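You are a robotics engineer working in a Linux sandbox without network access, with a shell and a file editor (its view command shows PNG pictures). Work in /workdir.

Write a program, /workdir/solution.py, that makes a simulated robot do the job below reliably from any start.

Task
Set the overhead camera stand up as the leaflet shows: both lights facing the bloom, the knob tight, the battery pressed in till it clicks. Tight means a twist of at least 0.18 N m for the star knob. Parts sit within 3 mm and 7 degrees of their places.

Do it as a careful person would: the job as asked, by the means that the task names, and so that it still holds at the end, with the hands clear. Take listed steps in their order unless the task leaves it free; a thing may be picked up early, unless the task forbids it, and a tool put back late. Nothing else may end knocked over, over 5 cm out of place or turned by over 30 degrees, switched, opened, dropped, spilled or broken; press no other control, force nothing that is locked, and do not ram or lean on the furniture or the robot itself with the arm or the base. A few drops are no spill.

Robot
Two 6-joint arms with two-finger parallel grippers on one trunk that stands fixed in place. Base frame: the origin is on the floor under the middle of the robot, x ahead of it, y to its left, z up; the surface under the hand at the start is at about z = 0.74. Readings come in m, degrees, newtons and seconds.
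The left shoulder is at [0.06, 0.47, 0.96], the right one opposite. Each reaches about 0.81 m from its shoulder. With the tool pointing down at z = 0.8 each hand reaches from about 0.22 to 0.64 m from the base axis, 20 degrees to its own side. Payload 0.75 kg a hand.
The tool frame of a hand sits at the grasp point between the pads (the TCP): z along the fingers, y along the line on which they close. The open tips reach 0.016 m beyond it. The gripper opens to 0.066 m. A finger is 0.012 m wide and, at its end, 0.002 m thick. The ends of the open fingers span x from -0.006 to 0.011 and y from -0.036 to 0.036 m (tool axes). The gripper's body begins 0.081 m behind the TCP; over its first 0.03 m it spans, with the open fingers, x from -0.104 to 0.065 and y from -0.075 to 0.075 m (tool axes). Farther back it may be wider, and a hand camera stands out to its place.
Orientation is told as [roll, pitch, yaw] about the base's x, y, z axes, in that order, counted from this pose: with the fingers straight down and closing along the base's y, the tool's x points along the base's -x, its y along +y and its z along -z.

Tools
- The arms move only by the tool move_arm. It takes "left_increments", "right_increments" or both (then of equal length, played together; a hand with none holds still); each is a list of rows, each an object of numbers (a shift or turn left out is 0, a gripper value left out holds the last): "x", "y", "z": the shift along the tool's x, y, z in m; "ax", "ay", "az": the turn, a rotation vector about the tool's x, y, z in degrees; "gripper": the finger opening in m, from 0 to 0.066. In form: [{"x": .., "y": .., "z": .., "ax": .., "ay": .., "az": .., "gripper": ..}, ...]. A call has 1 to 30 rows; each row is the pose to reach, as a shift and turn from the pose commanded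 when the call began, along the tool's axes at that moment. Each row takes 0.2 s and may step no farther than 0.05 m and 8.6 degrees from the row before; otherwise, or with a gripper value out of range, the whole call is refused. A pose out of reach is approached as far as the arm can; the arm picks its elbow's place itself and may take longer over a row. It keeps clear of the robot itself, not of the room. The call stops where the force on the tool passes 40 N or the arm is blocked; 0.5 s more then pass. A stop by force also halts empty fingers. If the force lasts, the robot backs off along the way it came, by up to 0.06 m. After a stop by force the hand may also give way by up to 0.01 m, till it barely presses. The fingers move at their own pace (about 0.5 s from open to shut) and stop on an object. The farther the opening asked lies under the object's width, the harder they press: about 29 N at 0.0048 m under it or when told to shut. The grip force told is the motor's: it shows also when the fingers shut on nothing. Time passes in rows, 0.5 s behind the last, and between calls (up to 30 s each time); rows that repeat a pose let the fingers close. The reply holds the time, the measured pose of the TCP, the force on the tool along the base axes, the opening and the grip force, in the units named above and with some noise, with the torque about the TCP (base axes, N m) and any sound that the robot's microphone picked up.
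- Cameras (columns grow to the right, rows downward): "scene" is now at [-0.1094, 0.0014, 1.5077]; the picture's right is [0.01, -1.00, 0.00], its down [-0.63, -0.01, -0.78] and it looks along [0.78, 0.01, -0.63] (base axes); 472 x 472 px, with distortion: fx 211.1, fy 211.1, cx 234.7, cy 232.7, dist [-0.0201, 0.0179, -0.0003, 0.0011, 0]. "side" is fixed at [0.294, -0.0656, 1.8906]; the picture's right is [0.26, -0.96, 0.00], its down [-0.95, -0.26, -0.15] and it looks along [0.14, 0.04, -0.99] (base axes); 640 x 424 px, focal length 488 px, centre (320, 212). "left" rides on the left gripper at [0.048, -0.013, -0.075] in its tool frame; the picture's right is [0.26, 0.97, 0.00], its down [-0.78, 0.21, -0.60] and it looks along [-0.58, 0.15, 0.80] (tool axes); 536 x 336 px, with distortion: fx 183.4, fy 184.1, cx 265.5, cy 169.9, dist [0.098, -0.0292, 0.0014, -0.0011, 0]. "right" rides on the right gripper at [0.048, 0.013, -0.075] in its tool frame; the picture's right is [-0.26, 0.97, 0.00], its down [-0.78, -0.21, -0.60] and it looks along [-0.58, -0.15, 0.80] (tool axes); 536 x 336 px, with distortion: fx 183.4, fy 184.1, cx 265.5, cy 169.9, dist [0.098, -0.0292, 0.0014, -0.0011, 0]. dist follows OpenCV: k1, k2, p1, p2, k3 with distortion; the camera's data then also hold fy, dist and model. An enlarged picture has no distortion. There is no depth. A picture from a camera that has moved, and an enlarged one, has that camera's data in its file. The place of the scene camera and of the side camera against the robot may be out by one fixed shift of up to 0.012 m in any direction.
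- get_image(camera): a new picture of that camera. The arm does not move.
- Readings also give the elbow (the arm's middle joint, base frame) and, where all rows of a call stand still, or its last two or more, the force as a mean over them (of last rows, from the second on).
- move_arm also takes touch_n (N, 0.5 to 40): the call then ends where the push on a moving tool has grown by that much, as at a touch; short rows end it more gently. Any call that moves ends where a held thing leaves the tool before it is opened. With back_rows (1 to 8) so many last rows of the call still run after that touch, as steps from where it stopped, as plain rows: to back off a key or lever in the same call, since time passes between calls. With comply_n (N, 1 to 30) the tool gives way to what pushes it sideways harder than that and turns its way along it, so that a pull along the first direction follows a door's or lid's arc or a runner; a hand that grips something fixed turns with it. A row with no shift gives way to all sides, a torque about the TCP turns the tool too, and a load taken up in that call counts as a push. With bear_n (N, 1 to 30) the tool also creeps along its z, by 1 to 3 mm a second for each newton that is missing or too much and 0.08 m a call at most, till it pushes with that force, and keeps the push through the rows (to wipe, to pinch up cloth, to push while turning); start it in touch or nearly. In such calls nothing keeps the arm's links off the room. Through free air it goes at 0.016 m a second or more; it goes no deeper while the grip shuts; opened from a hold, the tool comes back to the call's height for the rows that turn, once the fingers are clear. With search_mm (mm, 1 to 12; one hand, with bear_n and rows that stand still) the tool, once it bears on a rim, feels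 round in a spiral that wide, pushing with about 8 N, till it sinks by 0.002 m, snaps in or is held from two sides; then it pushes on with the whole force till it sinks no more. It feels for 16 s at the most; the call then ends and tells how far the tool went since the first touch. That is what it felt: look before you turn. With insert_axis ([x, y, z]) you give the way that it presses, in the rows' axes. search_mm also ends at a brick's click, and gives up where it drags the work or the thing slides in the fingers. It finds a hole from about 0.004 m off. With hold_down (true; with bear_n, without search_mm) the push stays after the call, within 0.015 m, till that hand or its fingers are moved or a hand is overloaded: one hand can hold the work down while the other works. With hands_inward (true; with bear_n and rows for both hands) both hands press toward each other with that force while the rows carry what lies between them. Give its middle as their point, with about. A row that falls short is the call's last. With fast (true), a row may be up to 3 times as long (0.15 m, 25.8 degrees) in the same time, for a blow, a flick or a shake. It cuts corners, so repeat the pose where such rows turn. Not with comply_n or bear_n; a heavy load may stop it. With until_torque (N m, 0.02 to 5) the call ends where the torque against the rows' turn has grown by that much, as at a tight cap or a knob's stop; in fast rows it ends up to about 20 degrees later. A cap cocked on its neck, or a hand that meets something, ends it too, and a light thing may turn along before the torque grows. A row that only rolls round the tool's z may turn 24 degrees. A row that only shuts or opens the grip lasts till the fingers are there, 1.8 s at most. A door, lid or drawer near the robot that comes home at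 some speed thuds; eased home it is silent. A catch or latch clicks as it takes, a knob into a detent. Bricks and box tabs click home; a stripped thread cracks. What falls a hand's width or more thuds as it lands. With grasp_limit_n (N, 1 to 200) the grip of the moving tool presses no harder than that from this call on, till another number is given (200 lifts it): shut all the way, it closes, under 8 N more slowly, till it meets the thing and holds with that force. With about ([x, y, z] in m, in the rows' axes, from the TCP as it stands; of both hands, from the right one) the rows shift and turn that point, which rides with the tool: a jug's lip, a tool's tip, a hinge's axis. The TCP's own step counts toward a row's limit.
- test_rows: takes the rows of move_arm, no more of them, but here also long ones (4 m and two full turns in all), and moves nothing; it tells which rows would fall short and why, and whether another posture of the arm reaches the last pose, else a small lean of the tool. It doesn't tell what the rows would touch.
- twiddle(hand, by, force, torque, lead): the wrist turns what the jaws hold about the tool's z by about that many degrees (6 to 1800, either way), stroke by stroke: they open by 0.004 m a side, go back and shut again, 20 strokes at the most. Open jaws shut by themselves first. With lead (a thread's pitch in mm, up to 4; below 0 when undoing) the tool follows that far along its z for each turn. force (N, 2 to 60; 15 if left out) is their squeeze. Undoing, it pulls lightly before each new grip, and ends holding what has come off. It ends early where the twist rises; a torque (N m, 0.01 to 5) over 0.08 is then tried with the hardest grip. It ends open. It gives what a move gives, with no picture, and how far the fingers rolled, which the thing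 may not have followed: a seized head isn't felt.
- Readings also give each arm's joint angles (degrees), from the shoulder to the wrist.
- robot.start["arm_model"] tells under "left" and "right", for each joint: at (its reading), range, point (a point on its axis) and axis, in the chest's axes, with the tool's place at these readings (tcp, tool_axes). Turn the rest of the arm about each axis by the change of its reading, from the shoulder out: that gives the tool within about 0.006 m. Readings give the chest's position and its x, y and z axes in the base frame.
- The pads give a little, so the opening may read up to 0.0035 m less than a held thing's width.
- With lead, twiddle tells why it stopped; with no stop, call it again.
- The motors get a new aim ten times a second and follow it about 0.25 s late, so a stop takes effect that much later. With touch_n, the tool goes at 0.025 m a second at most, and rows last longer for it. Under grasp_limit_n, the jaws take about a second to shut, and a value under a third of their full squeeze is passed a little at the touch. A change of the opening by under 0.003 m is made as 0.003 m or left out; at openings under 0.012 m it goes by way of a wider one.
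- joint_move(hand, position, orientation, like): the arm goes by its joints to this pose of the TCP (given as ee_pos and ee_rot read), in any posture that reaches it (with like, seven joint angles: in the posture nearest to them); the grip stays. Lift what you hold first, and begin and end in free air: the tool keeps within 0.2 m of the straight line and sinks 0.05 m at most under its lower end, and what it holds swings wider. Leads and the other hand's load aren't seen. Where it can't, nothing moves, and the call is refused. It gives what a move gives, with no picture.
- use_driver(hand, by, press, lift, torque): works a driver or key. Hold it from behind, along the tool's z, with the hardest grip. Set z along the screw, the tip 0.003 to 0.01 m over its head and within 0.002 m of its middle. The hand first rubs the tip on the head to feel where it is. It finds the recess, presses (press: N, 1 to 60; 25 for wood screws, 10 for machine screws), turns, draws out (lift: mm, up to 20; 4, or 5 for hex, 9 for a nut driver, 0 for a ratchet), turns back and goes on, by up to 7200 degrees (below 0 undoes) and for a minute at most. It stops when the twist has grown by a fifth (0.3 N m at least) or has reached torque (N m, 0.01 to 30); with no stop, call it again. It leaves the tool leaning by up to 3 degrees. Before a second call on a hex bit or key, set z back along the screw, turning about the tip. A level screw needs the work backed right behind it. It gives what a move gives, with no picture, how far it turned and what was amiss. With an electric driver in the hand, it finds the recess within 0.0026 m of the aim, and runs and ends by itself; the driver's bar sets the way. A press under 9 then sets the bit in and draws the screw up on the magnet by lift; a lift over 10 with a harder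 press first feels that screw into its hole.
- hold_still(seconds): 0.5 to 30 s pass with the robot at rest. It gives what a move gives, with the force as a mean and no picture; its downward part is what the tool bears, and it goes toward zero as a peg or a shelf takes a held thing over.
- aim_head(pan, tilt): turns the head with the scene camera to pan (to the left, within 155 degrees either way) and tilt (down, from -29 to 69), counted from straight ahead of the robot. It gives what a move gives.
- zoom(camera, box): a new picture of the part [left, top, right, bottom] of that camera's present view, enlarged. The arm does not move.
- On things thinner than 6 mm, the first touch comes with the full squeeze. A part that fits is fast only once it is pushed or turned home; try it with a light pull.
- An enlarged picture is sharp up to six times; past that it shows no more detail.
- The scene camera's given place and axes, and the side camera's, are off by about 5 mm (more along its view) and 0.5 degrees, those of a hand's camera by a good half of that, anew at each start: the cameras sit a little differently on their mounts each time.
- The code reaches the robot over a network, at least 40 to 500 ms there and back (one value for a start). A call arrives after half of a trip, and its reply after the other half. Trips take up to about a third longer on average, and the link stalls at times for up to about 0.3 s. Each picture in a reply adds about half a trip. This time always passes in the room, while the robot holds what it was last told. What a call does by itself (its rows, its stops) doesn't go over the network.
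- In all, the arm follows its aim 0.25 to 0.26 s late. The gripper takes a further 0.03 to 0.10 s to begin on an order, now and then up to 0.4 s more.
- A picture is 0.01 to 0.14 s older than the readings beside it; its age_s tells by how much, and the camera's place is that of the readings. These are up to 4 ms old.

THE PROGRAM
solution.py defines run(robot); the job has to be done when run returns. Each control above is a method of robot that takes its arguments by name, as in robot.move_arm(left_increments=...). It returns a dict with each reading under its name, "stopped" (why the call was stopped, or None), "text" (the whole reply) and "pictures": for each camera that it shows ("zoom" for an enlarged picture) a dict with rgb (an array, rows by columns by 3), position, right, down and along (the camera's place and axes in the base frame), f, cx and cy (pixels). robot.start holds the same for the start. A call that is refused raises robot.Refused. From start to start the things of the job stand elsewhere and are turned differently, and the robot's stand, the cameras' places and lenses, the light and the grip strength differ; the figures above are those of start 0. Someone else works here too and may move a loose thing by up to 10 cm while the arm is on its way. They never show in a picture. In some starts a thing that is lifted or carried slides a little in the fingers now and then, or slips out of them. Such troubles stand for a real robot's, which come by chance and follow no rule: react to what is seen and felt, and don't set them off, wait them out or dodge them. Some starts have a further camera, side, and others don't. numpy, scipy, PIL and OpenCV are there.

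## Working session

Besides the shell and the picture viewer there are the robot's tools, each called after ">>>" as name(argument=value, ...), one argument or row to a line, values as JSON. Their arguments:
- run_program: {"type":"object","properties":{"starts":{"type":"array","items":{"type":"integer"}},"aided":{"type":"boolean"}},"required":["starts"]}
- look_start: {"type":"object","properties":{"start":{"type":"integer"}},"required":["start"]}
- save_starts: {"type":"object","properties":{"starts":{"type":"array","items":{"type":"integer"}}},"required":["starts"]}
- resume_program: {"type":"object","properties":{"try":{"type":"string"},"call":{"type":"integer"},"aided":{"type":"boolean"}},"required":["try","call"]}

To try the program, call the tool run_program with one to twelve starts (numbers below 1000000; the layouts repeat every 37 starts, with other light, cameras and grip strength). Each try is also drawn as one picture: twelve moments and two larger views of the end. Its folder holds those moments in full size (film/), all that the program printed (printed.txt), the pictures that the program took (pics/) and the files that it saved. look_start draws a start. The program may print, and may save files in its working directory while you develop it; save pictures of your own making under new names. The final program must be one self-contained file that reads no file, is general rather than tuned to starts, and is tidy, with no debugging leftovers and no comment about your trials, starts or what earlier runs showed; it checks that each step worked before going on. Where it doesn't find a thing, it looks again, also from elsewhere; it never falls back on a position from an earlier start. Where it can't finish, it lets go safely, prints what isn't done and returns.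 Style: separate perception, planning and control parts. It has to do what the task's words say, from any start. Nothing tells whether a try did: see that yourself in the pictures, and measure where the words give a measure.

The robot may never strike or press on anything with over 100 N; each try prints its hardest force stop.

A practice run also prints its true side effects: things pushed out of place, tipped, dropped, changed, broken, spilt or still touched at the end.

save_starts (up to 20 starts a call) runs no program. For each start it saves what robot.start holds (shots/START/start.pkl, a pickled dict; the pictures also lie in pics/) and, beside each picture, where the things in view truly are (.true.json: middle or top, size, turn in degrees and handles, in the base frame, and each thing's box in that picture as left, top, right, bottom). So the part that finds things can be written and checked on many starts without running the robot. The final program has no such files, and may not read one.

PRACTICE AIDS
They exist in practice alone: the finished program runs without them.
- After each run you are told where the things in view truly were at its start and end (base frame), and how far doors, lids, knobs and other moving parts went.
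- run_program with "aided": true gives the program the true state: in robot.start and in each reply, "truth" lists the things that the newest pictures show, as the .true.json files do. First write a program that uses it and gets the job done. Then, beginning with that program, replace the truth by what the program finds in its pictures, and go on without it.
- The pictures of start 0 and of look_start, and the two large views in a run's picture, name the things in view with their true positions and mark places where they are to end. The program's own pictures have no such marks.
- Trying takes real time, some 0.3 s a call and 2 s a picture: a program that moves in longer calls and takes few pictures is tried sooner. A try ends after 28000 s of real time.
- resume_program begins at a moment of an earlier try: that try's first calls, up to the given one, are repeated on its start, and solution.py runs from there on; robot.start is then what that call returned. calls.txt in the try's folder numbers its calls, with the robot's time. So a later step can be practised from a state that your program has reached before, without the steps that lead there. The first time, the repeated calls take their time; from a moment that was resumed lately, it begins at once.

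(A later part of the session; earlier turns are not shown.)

```bash
cd /workdir; cat runs/081_start391/printed.txt; tail -150 runs/081_start391/calls.txt | cut -c1-220; ls src dev; wc -l src/*
```

```text
Setback: the base is not where it was.
Setback: the left arm stopped in row 9 (left hand): the held thing left the tool; the commanded pose is now the measured one.
Setback: there is no way to grip the counterweight.
Setback: there is no way to grip the counterweight.
Setback: there is no way to grip the counterweight.
Setback: there is no way to grip the counterweight.
Setback: there is no way to grip the counterweight.
Setback: there is no way to grip the counterweight.
Setback: there is no way to grip the counterweight.
Not done: counterweight, camera, battery, microphone.
638 1216.5 s joint_move
639 1221.0 s move_arm
640 1223.6 s move_arm
641 1224.8 s aim_head
642 1224.9 s get_image
643 1225.2 s zoom
644 1225.5 s zoom
645 1225.8 s zoom
646 1226.1 s zoom
647 1226.4 s zoom
648 1226.7 s zoom
649 1227.0 s zoom
650 1227.2 s zoom
651 1227.5 s zoom
652 1227.8 s zoom
653 1228.1 s zoom
654 1228.4 s zoom
655 1235.8 s move_arm
656 1236.0 s zoom
657 1242.2 s move_arm
658 1242.4 s zoom
659 1245.8 s move_arm
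660 1246.0 s zoom
661 1274.0 s move_arm
662 1275.3 s aim_head
663 1275.5 s get_image
664 1275.8 s zoom
665 1276.1 s zoom
666 1276.4 s zoom
667 1276.7 s zoom
668 1277.0 s zoom
669 1277.3 s zoom
670 1277.6 s zoom
671 1277.9 s zoom
672 1278.2 s zoom
673 1278.5 s zoom
674 1278.8 s zoom
675 1279.1 s zoom
676 1286.6 s move_arm
677 1286.8 s zoom
678 1293.0 s move_arm
679 1293.2 s zoom
680 1296.6 s move_arm
681 1296.8 s zoom
682 1326.2 s move_arm
683 1327.5 s aim_head
684 1327.7 s get_image
685 1328.0 s zoom
686 1328.3 s zoom
687 1328.5 s zoom
688 1328.8 s zoom
689 1329.1 s zoom
690 1329.4 s zoom
691 1329.7 s zoom
692 1330.0 s zoom
693 1330.3 s zoom
694 1330.5 s zoom
695 1330.8 s zoom
696 1331.1 s zoom
697 1338.7 s move_arm
698 1338.9 s zoom
699 1345.2 s move_arm
700 1345.4 s zoom
701 1348.8 s move_arm
702 1349.0 s zoom
703 1378.9 s move_arm
704 1380.1 s aim_head
705 1380.3 s get_image
706 1380.6 s zoom
707 1380.9 s zoom
708 1381.1 s zoom
709 1381.4 s zoom
710 1381.7 s zoom
711 1382.0 s zoom
712 1382.3 s zoom
713 1382.6 s zoom
714 1382.9 s zoom
715 1383.2 s zoom
716 1383.5 s zoom
717 1383.8 s zoom
718 1391.3 s move_arm
719 1391.5 s zoom
720 1397.8 s move_arm
721 1398.0 s zoom
722 1401.4 s move_arm
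723 1401.6 s zoom
724 1430.6 s move_arm
725 1431.8 s aim_head
726 1432.0 s get_image
727 1432.3 s zoom
728 1432.6 s zoom
729 1432.9 s zoom
730 1433.1 s zoom
731 1433.5 s zoom
732 1433.8 s zoom
733 1434.0 s zoom
734 1434.4 s zoom
735 1434.7 s zoom
736 1435.0 s zoom
737 1435.2 s zoom
738 1435.5 s zoom
739 1443.0 s move_arm
740 1443.2 s zoom
741 1449.5 s move_arm
742 1449.7 s zoom
743 1453.1 s move_arm
744 1453.3 s zoom
745 1484.0 s move_arm
746 1485.2 s aim_head
747 1485.3 s get_image
748 1485.7 s zoom
749 1486.0 s zoom
750 1486.3 s zoom
751 1486.6 s zoom
752 1486.9 s zoom
753 1487.1 s zoom
754 1487.5 s zoom
755 1487.8 s zoom
756 1488.1 s zoom
757 1488.4 s zoom
758 1488.7 s zoom
759 1488.9 s zoom
760 1496.5 s move_arm
761 1496.7 s zoom
762 1502.9 s move_arm
763 1503.1 s zoom
764 1506.5 s move_arm
765 1506.7 s zoom
766 1536.7 s move_arm
767 1537.9 s aim_head
768 1538.1 s get_image
769 1538.4 s zoom
770 1538.7 s zoom
771 1539.0 s zoom
772 1539.3 s zoom
773 1539.6 s zoom
774 1539.9 s zoom
775 1540.2 s zoom
776 1540.5 s zoom
777 1540.8 s zoom
778 1541.1 s zoom
779 1541.3 s zoom
780 1541.7 s zoom
781 1549.1 s move_arm
782 1549.3 s zoom
783 1555.5 s move_arm
784 1555.7 s zoom
785 1559.2 s move_arm
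786 1559.3 s zoom
787 1589.3 s move_arm
dev:
__pycache__
build.sh
collect.py
colstat.py
core.py
data.py
ed.py
ends.py
exp.py
final_v1.py
final_v2.py
final_v3.py
final_v4.py
final_v5.py
fitdims.py
fr.py
fr2.py
hid.py
hid2.py
hid3.py
ins.sh
kin.py
knob.sh
land.py
lean.py
lean2.py
lg.sh
mini.py
mont.py
off.py
param_models.py
pic.py
rec.py
rect.py
show.py
slide.py
slide2.py
slide3.py
src_v2
sum.sh
t_cal0.py
t_cal1.py
t_cal2.py
t_cal3.py
t_dbg.py
t_find.py
t_fing.py
t_knob.py
t_lag.py
t_look.py
t_plan.py
t_route.py
t_settle.py
t_slab.py
thr.sh
trial.py
unused.py
whole.py
zz.py

src:
a_geometry.py
b_shapes.py
c_kit.py
d_vision.py
e_search.py
f_arm_model.py
g_planning.py
h_control.py
i_eyes.py
j_skills.py
k_job.py
   137 src/a_geometry.py
   236 src/b_shapes.py
   286 src/c_kit.py
   263 src/d_vision.py
   390 src/e_search.py
   195 src/f_arm_model.py
   422 src/g_planning.py
   243 src/h_control.py
   156 src/i_eyes.py
   375 src/j_skills.py
   226 src/k_job.py
  2929 total
```

View /workdir/runs/081_start391/film.png

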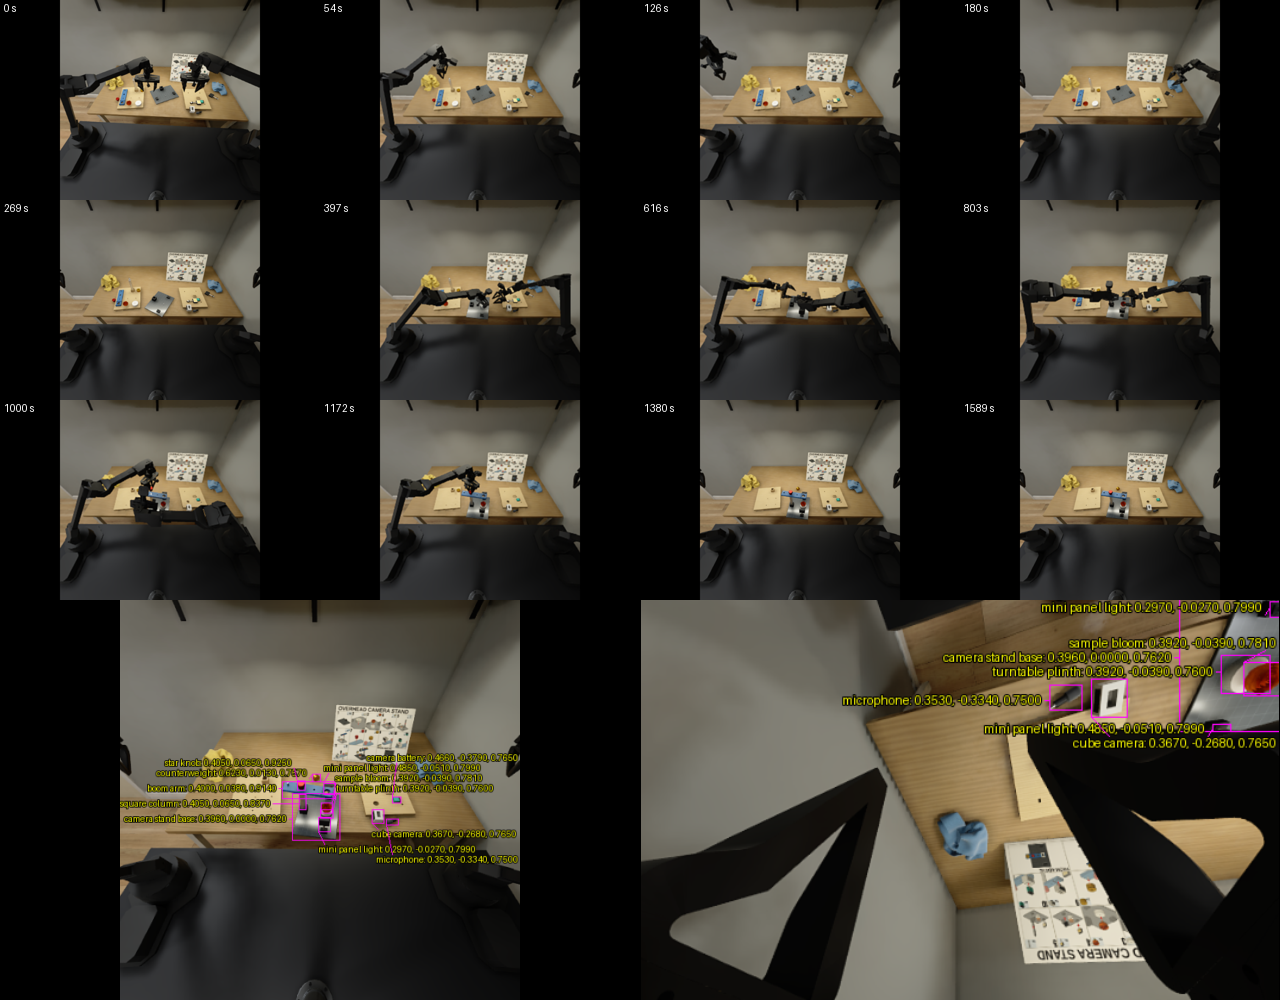

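```bash
cd /workdir; cat src/g_planning.py
```

```text
# ======================================================================================================================
# Planning: free space, routes and lookouts
# ======================================================================================================================

def block(xs, ys, zs):
    return Shape(400).lofted([(z, xs, ys) for z in zs]).finish(10), np.eye(4)


TABLE_TOP = block((150, 1200), (-1000, 1000), (600, TABLE / MM))
PLATFORM = block((-400, 188), (-620, 620), (775, 835))
PEDESTAL = Shape(30).cylinder(200, (830, 1050), 'dark').finish(40)
WALL = block((-400, 1200), (-200, 10), (600, 1600))[0]
LOOK_TURNS = np.array([swing(EZ, way) @ rz(roll) for way in directions(240) if way[2] < -0.15 for roll in np.arange(12) * np.pi / 6])
TRAVEL = np.array([0.5, 0.5, 0.4, 0.2, 0.25, 0.15])     # about how many metres a radian of each joint moves the hand


class Room:
    """Finds where an arm can be and how it gets there without touching anything."""

    MARGIN = 25 * MM

    def __init__(self, bench, arms):
        self.bench, self.arms, self.random = bench, arms, np.random.default_rng(0)

    def fixtures(self):
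        fixtures = [TABLE_TOP, PLATFORM] + [(PEDESTAL, frame(p=arm.chain.shoulder * (1, 1, 0))) for arm in self.arms.values()]
        if self.bench.wall is not None:
            fixtures.append((WALL, frame(p=self.bench.wall * EY)))
        return fixtures + ([(self.bench.leaflet, np.eye(4))] if self.bench.leaflet else [])

    def obstacles(self, arm, but=()):
        return self.fixtures() + self.bench.bodies([arm.load, *but]) + arm.partner.chain.bodies(arm.partner.q, arm.partner.gap)

    def route(self, arm, goal):
        """The corners of a path in joint space to the goal, or None. Near its ends it may pass as close to things as they do."""
        obstacles = self.obstacles(arm)
        gap = functools.partial(self._gap, arm, obstacles)
        ends = [(arm.chain.tool(q), gap(q)) for q in (arm.q, goal)]

        def free(a, b):
            count = int(np.abs(b - a) @ TRAVEL / 0.03) + 2
            for i in self.random.permutation(count):
                q = a + (b - a) * (i + 1) / count
                needs = [room - 3 * MM + 0.12 * norm(offset(pose, arm.chain.tool(q)) * (1, 1, 1, 0.1, 0.1, 0.1)) for pose, room in ends]
                if not arm.chain.allows(q, 8 * DEG) or gap(q) < min(self.MARGIN, *needs):
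                    return False
            return True

        nodes, known = np.array([arm.q, goal]), {}
        for extra in self._waypoints(arm, goal):
            nodes = np.vstack([nodes, *(q for q in extra if q is not None and free(q, q))])
            while True:
                lengths = norm((nodes[:, None] - nodes) * TRAVEL, axis=2) + 0.05
                for leg, passable in known.items():
                    lengths[leg] = lengths[leg[::-1]] = lengths[leg] * passable
                following = dijkstra(lengths, indices=1, return_predecessors=True)[1]
                if following[0] < 0:
                    break
                path = [0]
                while path[-1] != 1:
                    leg = tuple(sorted((path[-1], following[path[-1]])))
                    if leg not in known:
                        known[leg] = free(*nodes[list(leg)])
                    if not known[leg]:
                        break
                    path.append(following[path[-1]])
                else:
                    return nodes[path[1:]]
        return None

    @staticmethod
    def _gap(arm, obstacles, q):
        return clearance(arm.bodies(q, max(arm.gap, arm.opening)), obstacles)

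    def _waypoints(self, arm, goal):
        """Ever wilder sets of joint angles for a route to go by."""
        yield []
        chain, lift = arm.chain, np.eye(6)[1] * DEG
        ends = [chain.tool(q) for q in (arm.q, goal)]
        yield ([arm.rest] + [q - raised * lift for q in (arm.q, goal) for raised in (7, 15, 28, 45)]
               + [chain.solve(pose) for end in ends for pose in (backed(end, 0.04), backed(end, 0.09), moved(end, 0.07 * EZ))])
        for scatter in (8, 15, 30):
            blends = arm.q + np.clip(self.random.uniform(-0.4, 1.4, (14, 1)), 0, 1) * (goal - arm.q)
            yield blends - self.random.uniform(0, 50, (14, 1)) * lift + self.random.normal(0, scatter * DEG, (14, 6))

    def lookout(self, arm, points, distance, taste, keep_off=(), but=()):
        """A route to where the hand's camera sees the points, or None. Taste rates joint angles and sight lines."""
        middle = points.mean(0)
        poses = frames(LOOK_TURNS, middle - LOOK_TURNS @ (0.008, 0, distance))
        angles, eyes = arm.chain.solve_all(poses), (poses @ arm.chain.mount)[:, :3, 3]
        costs = np.nan_to_num(arm.chain.strain(angles) + taste(angles, unit(eyes - middle)), nan=np.inf, posinf=np.inf)
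        obstacles, screens = self.obstacles(arm) + list(keep_off), self.obstacles(arm, but)[1:]
        for _ in range(3):
            best = (np.inf, None)
            for i in np.argsort(costs):
                if costs[i] >= best[0]:
                    break
                if self._gap(arm, obstacles, angles[i]) > 20 * MM:
                    best = min(best, (costs[i] + 3 * hidden_by(screens, eyes[i], points).mean(), i), key=lambda entry: entry[0])
                else:
                    costs[i] = np.inf
            if best[1] is None:
                break
            route = self.route(arm, angles[best[1]])
            if route is not None:
                return route
            costs[norm((angles - angles[best[1]]) * TRAVEL, axis=1) < 0.2] = np.inf
        return None


# ======================================================================================================================
# Planning: how to grip a part, and where to put it down and grip it anew if one grip will not do
# ======================================================================================================================

APPROACH, LIFT = 50 * MM, 25 * MM
NOWHERE = np.zeros((0, 3))
ABOUT_HAND = hand_with(0.03).corners


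@dataclass
class Grip:
    tool: np.ndarray            # in the part's frame
    width: float
    cost: float = 0.0


@functools.cache
def grips_of(kind):
    """All the grips that the pinches of a kind of part allow."""
    grips = []
    for pinch in kind.pinches:
        first = EY if pinch.axis[2] else -EZ
        for turn, depth, across in itertools.product(np.arange(48) * np.pi / 24, pinch.depths, (pinch.axis, -pinch.axis)):
            along = rot(turn * pinch.axis) @ first
            pad = FINGERTIP * (not kind.screwed, 1, 1) - depth * MM * EZ
            tool = frame(np.stack([np.cross(across, along), across, along], 1), np.array(pinch.point) * MM) @ frame(p=-pad)
            if clearance([(hand_with((pinch.width + 3) * MM), tool)], [(kind.shape, np.eye(4))]) > 0.3 * MM:
                grips.append(Grip(tool, pinch.width * MM, pinch.cost + 0.5 * (depth < pinch.depths[0])))
    return grips


@dataclass
class Move:
    """One carry of a part: the arm and its grip, and the part's pose and the fingers' opening at either end."""
    arm: 'Arm'
    grip: Grip
    start: np.ndarray
    opening: float
    end: np.ndarray
    end_opening: float
    last: bool
    cost: float


class Transfer:
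    """Plans the carries that bring a part to a goal or, without one, to any free spot. Its stations are poses of the part;
    a link joins a station to an arm and a grip. Links are checked for room only when a plan would use them."""

    CARRY = 3.0

    def __init__(self, room, part, goal=None, keep_off=NOWHERE, ignore=(), shun=()):
        self.room, self.part, self.kind, self.goal, self.keep_off = room, part, part.kind, goal, keep_off
        self.arms, self.twins, self.grips = list(room.arms.values()), part.kind.twins(24), list(grips_of(part.kind))
        self.obstacles = room.fixtures() + room.bench.bodies([part, *ignore])
        self.holder = next((arm for arm in self.arms if arm.load is part), None)
        if self.holder:
            self.grips.append(Grip(inv(self.holder.held), self.holder.gap))
        self.tools = self.twins[:, None] @ np.array([grip.tool for grip in self.grips])
        self.stations, self.links, self.families, self.openings = [], np.zeros((0, 4), int), np.zeros(0, int), {}
        self.costs, self.surcharges = np.zeros((2, 0))
        if self.holder:
            self._link(0, [[0, self.arms.index(self.holder), 0, len(self.grips) - 1]], [0])
            self.stations.append(part.pose)
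            self.openings[0] = 0
        else:
            height = room.bench.heights(part.shape, part.pose[None])[0]
            self._add([moved(self.kind.levelled(part.pose), -height * (abs(height) < 4 * MM) * EZ)])
        for hand, tool in shun:
            alike = np.einsum('nij,ij->n', self._tool(self.links)[:, :3, 1:3], tool[:3, 1:3]) > 1.95
            self.costs += alike * (self.links[:, 1] == HANDS.index(hand))
        if goal is not None:
            self._add([goal])

    def plan(self, rests=()):
        """The first carry of the best plan, or None. The part may be put down in its steady ways, or in the given ones."""
        move = self._search(2 * self.CARRY + 1) if self.goal is not None else None
        if move is None:
            for poses in self._resting_poses(rests or self.kind.rests):
                self._add(poses)
            move = self._search(30)
        return move

    def _tool(self, links):
        station, _, twin, grip = links.T
        return np.asarray(self.stations)[station] @ self.tools[twin, grip]

    def _add(self, poses):
        """Adds stations that differ only by a level shift and turn, with all their links that are within reach."""
        final = self.goal is not None and len(self.stations) == 1
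        usable = np.array([(tools[:, 2, :3] @ ABOUT_HAND.T).min(1) + tools[:, 2, 3] > TABLE for tools in poses[0] @ self.tools])
        if final and self.kind.screwed:
            usable &= (self.tools[..., 2, 2] < -0.997) & (np.array([grip.width for grip in self.grips]) > 27 * MM)
        twins, grips = np.nonzero(usable)
        station, twin, grip = np.repeat(np.arange(len(poses)), len(twins)), np.tile(twins, len(poses)), np.tile(grips, len(poses))
        tools = np.asarray(poses)[station] @ self.tools[twin, grip]
        costs = 0.5 * np.array([entry.cost for entry in self.grips])[grip] + 1.2 * (1 + tools[:, 2, 2])
        if self.stations and not final:
            costs += 20 * (apply(poses[0], self.kind.shape.middle)[2] - TABLE)
        for i, arm in enumerate(self.arms):
            angles = arm.chain.solve_all(tools)
            strain = arm.chain.strain(angles)
            if final and self.kind.screwed:
                strain[~((angles[:, 5] < -95 * DEG) & (angles[:, 2] > 35 * DEG))] = np.inf
            links = np.c_[station + len(self.stations), np.full(len(tools), i), twin, grip]
            self._link(len(self.stations), links[strain < 9], (costs + strain)[strain < 9])
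        self.stations += list(poses)

    def _link(self, group, links, costs):
        """Adds links. Those of one arm and grip to a group of stations are a family, and are likely to be cramped alike."""
        families = np.dot(links, (0, 1, 2, 2 * len(self.twins))) + group * 2 * len(self.twins) * len(self.grips)
        self.links, self.families = np.vstack([self.links, links]), np.r_[self.families, families]
        self.costs, self.surcharges = np.r_[self.costs, costs], np.r_[self.surcharges, np.zeros(len(links))]

    def _resting_poses(self, rests):
        """For each way of lying and each height of the ground, poses of the part at some free spots."""
        bench, shape = self.room.bench, self.kind.shape
        taken = cKDTree(np.vstack([bench.clutter([self.part]), self.keep_off[:, :2]]))
        grid = np.array(list(itertools.product(np.arange(0.24, 0.66, 0.015), np.arange(-0.6, 0.6, 0.015), [TABLE])))
        merit = np.minimum(np.minimum(taken.query(grid[:, :2])[0], bench.inside(grid) - 0.02), shape.radius + 0.035)
        merit -= 0.04 * np.abs(np.min([norm((grid - arm.chain.shoulder)[:, :2], axis=1) for arm in self.arms], axis=0) - 0.42)
        merit -= 0.02 * norm(grid - self.part.middle, axis=1)
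        spots = []
        while len(spots) < 16 and merit.max() > 0:
            spots.append(grid[merit.argmax()])
            merit[norm(grid - spots[-1], axis=1) < 0.09] = 0
        spots = np.reshape(spots, (-1, 3))
        for rest, ground in itertools.product(rests, np.unique(bench.ground(spots))):
            lying = swing(rest, EZ)
            turns = np.arange(1 if abs(rest[2]) > 0.99 and not self.kind.folds else 12) * np.pi / 6
            rise = EZ * (ground - TABLE - ((shape.corners - shape.middle) @ lying[2]).min())
            poses = np.array([frame(rz(turn) @ lying, spot + rise) @ frame(p=-shape.middle)
                              for spot in spots[bench.ground(spots) == ground] for turn in turns])
            poses = poses[taken.query(apply_all(poses, shape.outline)[..., :2])[0].min(1) > 10 * MM]
            if len(poses):
                yield poses

    def _search(self, limit):
        count = len(self.grips)
        station, holds = self.links[:, 0], self.links[:, 1] * count + self.links[:, 3]
        for _ in range(1500):
            costs, remaining = self.costs + self.surcharges, np.full(len(self.stations), np.inf)
            remaining[slice(1, None) if self.goal is None else 1] = 0
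            for _ in range(1 if self.goal is None or len(self.stations) == 2 else 4):
                puts, holding = costs + np.where(station > 0, remaining[station], np.inf), np.full(2 * count, np.inf)
                np.minimum.at(holding, holds, puts)
                picks = costs + holding[holds] + self.CARRY
                np.minimum.at(remaining, station, picks)
            if not remaining[0] < limit:
                return None
            chain, here = [], 0
            while remaining[here] > 0:
                pick = np.where(station == here, picks, np.inf).argmin()
                chain += [pick, np.where(holds == holds[pick], puts, np.inf).argmin()]
                here = station[chain[-1]]
            if all(self._check(link) for link in chain):
                (_, arm, twin, grip), (end, _, end_twin, _) = self.links[chain[:2]]
                return Move(self.arms[arm], self.grips[grip], self.stations[0] @ self.twins[twin], self.openings[chain[0]],
                            self.stations[end] @ self.twins[end_twin], self.openings[chain[1]], len(chain) == 2, remaining[0])
        return None

    def _check(self, link):
        """Charges a link and its family for how cramped the hand is as it comes and goes; says if that was expected."""
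        if link in self.openings:
            return True
        station, arm, _, grip = self.links[link]
        chain, tool, width = self.arms[arm].chain, self._tool(self.links[link]), self.grips[grip].width
        part, lift = self.stations[station], self.kind.entry + LIFT
        poses = [tool, backed(tool, 0.02), backed(tool, APPROACH), moved(tool, lift / 2 * EZ), moved(tool, lift * EZ)]
        angles = chain.solve_all(np.array(poses), 3 * DEG)
        cost, self.openings[link] = np.inf, 0
        if np.ptp(angles, axis=0).max() < 50 * DEG and all(clearance(chain.bodies(q, width), self.obstacles) > 0 for q in angles[3:]):
            for spare, price in ((14 * MM, 0), (8 * MM, 0.2)):
                opening, least = min(width + spare, OPEN), Shape.NEAR
                for q in angles[:3]:
                    if least > 0:
                        least = min(least, clearance(chain.bodies(q, opening), self.obstacles + [(self.kind.shape, part)]))
                if least > 0.3 * MM and price + ramp(least, 4 * MM, 0) < cost:
                    cost, self.openings[link] = price + ramp(least, 4 * MM, 0), opening
                if cost < 0.2:
                    break
        expected, family = self.surcharges[link], self.families == self.families[link]
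        family[list(self.openings)] = False
        self.surcharges[family], self.surcharges[link] = min(cost, expected + 1), cost
        return cost < expected + 0.1


def plan_touch(room, part, spot, shift):
    """An arm, and a pose of its tool with the shut fingertips at a spot over a part, from which it is free to make a shift."""
    tools = frames(LOOK_TURNS, spot - LOOK_TURNS @ FINGERTIP)
    obstacles, choices = room.fixtures() + room.bench.bodies([part]), []
    for arm in room.arms.values():
        angles = np.stack([arm.chain.solve_all(poses) for poses in (backed(tools, APPROACH), tools, moved(tools, shift))], 1)
        costs = arm.chain.strain(angles[:, 1]) + 3 * (1 + tools[:, 2, 2])
        choices += [(costs[i], arm, tools[i], angles[i]) for i in np.flatnonzero(np.ptp(angles, axis=1).max(1) < 40 * DEG)]
    for _, arm, tool, angles in sorted(choices, key=lambda choice: choice[0]):
        if all(clearance(arm.chain.bodies(q, 0), obstacles) > 4 * MM for q in angles):
            return arm, tool
    raise Setback(f'neither hand can get at the {part.name}')


def plan_shove(room, part):
    """For a part that is too hemmed in to be gripped: an arm, the tool's pose just over it, and a shift into the open."""
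    bench, skin = room.bench, apply(part.pose, part.shape.skin)
    if np.ptp(skin[:, 2]) > 0.035 or any(part.kind.gap(part.pose, place)[0] < 6 * MM for place in bench.holders(part.name)):
        raise Setback(f'there is no way to grip the {part.name}')
    taken = cKDTree(bench.clutter([part]))

    def merit(shift):
        gaps = [np.minimum(taken.query((skin + share * shift)[:, :2])[0], 0.03).mean() for share in (0.5, 1)]
        reach = min(norm((part.middle + shift - arm.chain.shoulder)[:2]) for arm in room.arms.values())
        return sum(gaps) - 0.1 * abs(reach - 0.42) + min(bench.inside(part.middle + shift) - 0.05, 0)

    shift = max((0.028 * rz(turn)[:, 0] for turn in np.arange(24) * np.pi / 12), key=merit)
    spot = skin[(norm((skin - part.middle)[:, :2], axis=1) - 0.5 * skin[:, 2]).argmin()] + 3 * MM * EZ
    return *plan_touch(room, part, spot, shift), shift


# ======================================================================================================================
# Planning: sliding the base to where both arms can work on it from above
# ======================================================================================================================

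PLATE = KINDS['base'].shape.solids[0].corners.max(0)[:2]


def plate_distance(poses, points):
    """How far the nearest of the points is from the base's plate at each of the poses."""
    local = (points[None, :, :2] - poses[:, None, :2, 3]) @ poses[:, :2, :2]
    return (np.abs(local) - PLATE).max(2).min(1)


def footprints(things):
    return thinned(np.vstack([apply(thing.pose, thing.shape.cloud) for thing in things]) * (1, 1, 0), 0.012)


def awkwardness(poses, room):
    """How ill the base would stand at each of the poses: 1 for each place on it that is too far away by its leeway."""
    cost = 0
    for hand, place, reach, leeway in (('left', (0, 65), 0.528, 0.008), ('left', (0, 121), 0.55, 0.02), ('left', (0, -40), 0.6, 0.02),
                                       *(('right', (x, -40), 0.55 if x else 0.54, 0.02) for x in (-96, 0, 96))):
        points = apply_all(poses, np.array([[*place, 0]]) * MM)[:, 0]
        excess = np.maximum(norm((points - room.arms[hand].chain.shoulder)[:, :2], axis=1) - reach, 0.26 - points[:, 0])
        cost = cost + (np.maximum(excess, 0) / leeway) ** 2
    overhang = room.bench.front - 0.01 - apply_all(poses, KINDS['base'].shape.corners)[..., 0].min(1)
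    return cost + (np.maximum(overhang, 0) / 0.015) ** 2


def plan_slide(room, fixed, slack):
    """Poses for the base to go through to a handy place, keeping off the fixed things, if that gains more than the slack."""
    base = room.bench['base']
    axes = (np.arange(-20, 21) * 0.01, np.arange(-16, 17) * 0.01, np.arange(36) * np.pi / 18)
    middle = np.round((np.array([0.46, 0]) - base.pose[:2, 3]) / 0.01).astype(int)
    x, y, turn = (a.ravel() for a in np.meshgrid(*axes, indexing='ij'))
    poses = frames(Rotation.from_rotvec(np.outer(turn + heading(base.pose), EZ)).as_matrix(),
                   base.pose[:3, 3] + np.c_[x + middle[0] * 0.01, y + middle[1] * 0.01, 0 * x])
    points = footprints(fixed)
    gaps = np.concatenate([plate_distance(chunk, points) for chunk in np.array_split(poses, 100)])
    tolls = 1 + 4 * ramp(gaps, 0.035, 0) ** 2 + 40 * ramp(gaps, 0.008, -0.01) + 40 * (poses[:, 0, 3] < room.bench.front + 0.09)
    index, edges = np.arange(len(poses)).reshape([len(axis) for axis in axes]), []
    for step in itertools.product((-1, 0, 1), repeat=3):
        ahead = np.roll(index, step, (0, 1, 2)).ravel()
        near = (np.abs(x - x[ahead]) < 0.02) & (np.abs(y - y[ahead]) < 0.02)
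        edges.append((index.ravel()[near], ahead[near], 0.02 * norm(np.multiply(step, (1, 1, 2))) * tolls[ahead[near]]))
    rows, columns, lengths = map(np.concatenate, zip(*edges))
    start = (norm(poses[:, :2, 3] - base.pose[:2, 3], axis=1) + turn).argmin()
    distances, previous = dijkstra(sparse.csr_matrix((lengths, (rows, columns))), indices=start, return_predecessors=True)
    costs = awkwardness(poses, room) + 2 * ramp(gaps, 0.04, 0) ** 2
    path = [(costs + 0.3 * distances).argmin()]
    if costs[start] < costs[path[0]] + slack:
        return poses[[start]]
    while path[-1] != start:
        path.append(previous[path[-1]])
    return poses[path[::-1]]


def drag_path(start, goal, grip, count):
    """The tool's poses as it drags the base, and how far it turns ahead of it because the torque prises the fingers apart."""
    step, gyration, tools, leads = offset(start, goal), 0.135, [start @ grip.tool], []
    for i in range(count):
        pose = nudged(start, step * i / (count - 1))
        socket = apply(pose @ grip.tool, FINGERTIP)
        moment = gyration ** 2 * step[5] - np.cross(socket - pose[:3, 3], step[:3])[2]
        leads.append(9 * DEG * moment / gyration / norm([step[0], step[1], gyration * step[5]]))
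        tools.append(frame(rz(leads[-1]), socket) @ moved(pose @ grip.tool, -socket))
    return np.array(tools), np.abs(leads).max()


def plan_drag(room, path, fixed):
    """An arm, its grip on one of the base's sockets, and a pose on the path to which that grip can take the base straight."""
    base, points = room.bench['base'], footprints(fixed)
    riding = [base, *room.bench.riders(base)]
    around, aboard = room.fixtures() + room.bench.bodies(riding), [(thing.shape, thing.pose) for thing in riding]
    grips = grips_of(base.kind)
    for count in range(len(path), 1, -1):
        step = offset(base.pose, path[count - 1])
        poses = np.array([nudged(base.pose, step * part) for part in np.linspace(0, 1, 7)])
        tight = plate_distance(poses, points).min() < min(plate_distance(path[:count], points).min() - 4 * MM, 0.02)
        if count > 2 and (norm(step[:3]) > 0.15 or abs(step[5]) > 52 * DEG or tight):
            continue
        choices = []
        for arm, grip in itertools.product(room.arms.values(), grips):
            tools, lead = drag_path(base.pose, poses[-1], grip, 7)
            angles = arm.chain.solve_all(np.array([backed(tools[0], APPROACH), *tools, backed(tools[-1], APPROACH)]))
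            if np.abs(np.diff(angles, axis=0)).max() < 40 * DEG:
                slip = np.abs(np.cross(EZ, tools[4, :3, 1]) @ (tools[-1, :3, 3] - tools[0, :3, 3])) * (5 + 40 * lead)
                choices.append((arm.chain.strain(angles).max() + grip.cost + 2 * (1 + tools[0, 2, 2]) + slip, arm, grip, angles))
        for _, arm, grip, angles in sorted(choices, key=lambda choice: choice[0]):
            hands = [arm.chain.bodies(q, grip.width + 16 * MM) for q in angles]
            if clearance(hands[0] + hands[1], aboard) > 2 * MM and all(clearance(hand, around) > 6 * MM for hand in hands):
                return arm, grip, path[count - 1]
    raise Setback('neither hand can take hold of the base')
```

```bash
cd /workdir; cat src/k_job.py
```

```text
# ======================================================================================================================
# The job
# ======================================================================================================================

class Job:
    """Works through the leaflet. Whenever something goes wrong, it takes stock and tries again."""

    PATIENCE = 8

    def __init__(self, robot):
        self.worker = Worker(robot)
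        self.arms, self.bench, self.room, self.eyes = self.worker.arms, self.worker.bench, self.worker.room, self.worker.eyes
        self.calibrated = False
        self.failed_grips = {part: [] for part in self.bench.parts}

    def run(self):
        """Does as much as can be done, clears the hands, and gives the steps that are left."""
        if self.persist(self.get_ready) and self.assemble():
            self.persist(self.worker.right_column)
            if self.persist(self.review):
                self.assemble()
        self.persist(self.finish)
        return [step for step in self.bench.steps if not step.done]

    def assemble(self):
        return all(step.done or self.persist(self.do, step) for step in self.bench.steps)

    def persist(self, task, *arguments):
        for attempt in range(self.PATIENCE):
            try:
                if attempt:
                    self.empty_hands(insist=attempt % 3 == 0)
                    self.survey()
                task(*arguments)
                return True
            except (Setback, ValueError, LookupError, TypeError) as setback:
                print(f'Setback: {setback}.')
        return False

    def finish(self):
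        self.empty_hands(insist=True)
        self.worker.park()

    # ---- knowing where things are

    def survey(self):
        """Finds the slabs and all loose parts with the head's camera, the arms being out of the way."""
        self.worker.park()
        for pan in (0, 20, -20, 0):
            self.eyes.aim_head(pan)
            view = self.eyes.overview()
            if find_slabs(view, self.bench):
                break
        if any(slab.pose is None for slab in self.bench.slabs.values()):
            raise Setback('the base or a board does not show')
        find_table(view, self.bench)
        find_parts(view, self.bench, [part for part in self.bench.parts if not part.parent and not self.held(part)])

    def held(self, part):
        return any(arm.load is part for arm in self.arms.values())

    def hands_free(self):
        return not any(arm.load for arm in self.arms.values())

    def empty_hands(self, insist):
        """Draws the hands back and puts down what they hold. The part that is due is kept if it would not lie steadily."""
        for arm in self.arms.values():
            if arm.load and arm.gap < 3 * MM:
                arm.load.pose = None
                arm.carry(None)
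            self.worker.withdraw(arm)
            if arm.load:
                self.eyes.measure_load(arm)
        due = next((step.name for step in self.bench.steps if not step.done), None)
        for arm in self.arms.values():
            if arm.load:
                find_slabs(self.eyes.overview(), self.bench)
                move = Transfer(self.room, arm.load).plan()
                if not move and (insist or arm.load.name != due):
                    move = Transfer(self.room, arm.load).plan([arm.load.pose[2, :3]])
                if move:
                    self.worker.put_down(move)

    def get_ready(self):
        if not self.calibrated:
            self.survey()
            self.calibrated = self.worker.calibrate()
            if not self.calibrated:
                raise Setback('the cameras disagree')
            self.survey()
        self.position_base(0.8)

    def position_base(self, slack):
        """Slides the base to where the arms can work on it, taking loose parts out of its way first. It needs both hands free."""
        base = self.bench['base']
        for attempt in range(12):
            if awkwardness(base.pose[None], self.room)[0] < slack or not self.hands_free():
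                return
            movable = [part for part in self.bench.loose() if self.bench.ground(part.middle, -0.02) < TABLE + BOARD_HEIGHT / 1.5]
            fixed = self.bench.things([base, *self.bench.riders(base), *movable])
            path = plan_slide(self.room, fixed, slack + 0.3 * attempt)
            if len(path) == 1:
                return
            swept = apply_all(path, base.shape.cloud[::4]).reshape(-1, 3)
            for part in movable:
                if plate_distance(path, footprints([part])).min() < 0.015:
                    self.set_aside(part, swept)
            self.worker.drag_base(*plan_drag(self.room, path, fixed + movable))
            self.survey()

    def review(self):
        """Looks over the parts that nothing holds down. One that has left its place is to be fitted again."""
        self.worker.park()
        for step in self.bench.steps:
            if not (step.kind.screwed or step.kind.clicks or self.bench.riders(step.part)):
                last_known = step.part.pose
                if not self.worker.seated(step, self.eyes.joint_views(step, step.part, ['scene'], span=0.15)):
                    step.part.pose = last_known
                    step.done = self.worker.inspect(step)

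    # ---- moving parts about

    def blockers(self, part, goal, keep_off):
        """The loose parts that have to go before a part can be moved, and the first carry if there are none."""
        blockers = self.bench.burdens(part)
        for height in (0, part.kind.entry + LIFT) if goal is not None else ():
            blockers += self.bench.neighbours(part, moved(goal, height * EZ), 10 * MM)
        if blockers:
            return blockers, None
        move = Transfer(self.room, part, goal, keep_off, shun=self.failed_grips[part]).plan()
        if move:
            return [], move
        move = Transfer(self.room, part, goal, keep_off, ignore=self.bench.loose()).plan()
        if not move:
            return [], None
        hands = [(hand_with(opening), backed(pose @ move.grip.tool, distance)) for distance in (0, 0.02, APPROACH)
                 for pose, opening in ((move.start, move.opening), (move.end, move.end_opening))]
        return [other for other in self.bench.loose([part]) if clearance(hands, [(other.shape, other.pose)]) < 3 * MM], None

    def take(self, part, goal, keep_off, waiting):
        """Picks a part up, after setting aside what is in its way or drawing the part itself into the open."""
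        for _ in range(4):
            self.worker.examine(part)
            blockers, move = self.blockers(part, goal, keep_off)
            if move:
                try:
                    return self.worker.pick(part, move)
                except Setback:
                    self.failed_grips[part].append((move.arm.hand, move.start @ move.grip.tool))
                    raise
            blockers = [other for other in blockers if other not in waiting]
            if blockers:
                berth = apply(part.pose, part.shape.middle + directions(200) * (part.shape.radius + 0.03))
                self.set_aside(blockers[0], np.vstack([keep_off, berth]), (*waiting, part))
            else:
                self.worker.shove(part, *plan_shove(self.room, part))
        raise Setback(f'there is no way to grip the {part.name}')

    def carry(self, part, goal=None, keep_off=NOWHERE, waiting=()):
        """Picks a part up and gives the carry that is to follow."""
        if not self.held(part):
            self.take(part, goal, keep_off, waiting)
        move = Transfer(self.room, part, goal, keep_off).plan() or Transfer(self.room, part).plan()
        if move is None:
            raise Setback(f'there is no room to put the {part.name} down')
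        return move

    def set_aside(self, part, keep_off=NOWHERE, waiting=()):
        self.worker.put_down(self.carry(part, None, keep_off, waiting))

    # ---- the leaflet's steps

    def spare(self, step):
        return [part for part in self.bench.parts if part.name == step.name and not part.parent]

    def seek_in_place(self, step):
        """A part that went missing as it was being fitted may have fallen into its place. If so, it counts as fitted."""
        part = next((part for part in self.spare(step) if part.pose is None or part.mirages), None)
        if part:
            last_known, part.pose = part.pose, moved(step.target, step.kind.proud / 2 * EZ)
            step.assign(part)
            if not self.worker.inspect(step):
                step.assign(None)
                part.pose, step.begun = last_known, False

    def choose(self, step):
        """The part to use for a step."""
        spare = self.spare(step)
        if all(part.pose is None for part in spare):
            self.worker.hunt(spare[0])
        return max((part for part in spare if part.pose is not None), key=lambda part: (self.held(part), part.pose[2, 2]))

    def do(self, step):
        if step.part and not self.worker.inspect(step):
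            if self.bench.riders(step.part):
                raise Setback(f'the {step.name} is not in its place')
            step.assign(None)
        if step.begun and not step.part and self.hands_free():
            self.seek_in_place(step)
        if not step.part:
            self.position_base(12)
            part = self.choose(step)
            for _ in range(5):
                move = self.carry(part, step.target)
                if move.last and part.kind.same(move.end, step.target, 1 * MM, 1 * DEG):
                    break
                self.worker.put_down(move)
            else:
                raise Setback(f'the {part.name} cannot be turned the right way')
            step.begun = True
            self.worker.fit(step, move)
        if step.kind.screwed:
            self.worker.screw(step)
            boom = self.bench.step('boom')
            self.bench.shift(boom.part, boom.target)
            step.part.pose = step.target
        if step.kind.clicks and not step.done:
            self.worker.press(step)
        step.done = True


def run(robot):
    left = Job(robot).run()
    print('Not done: ' + ', '.join(step.name for step in left) + '.' if left else 'The stand is set up.')
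```

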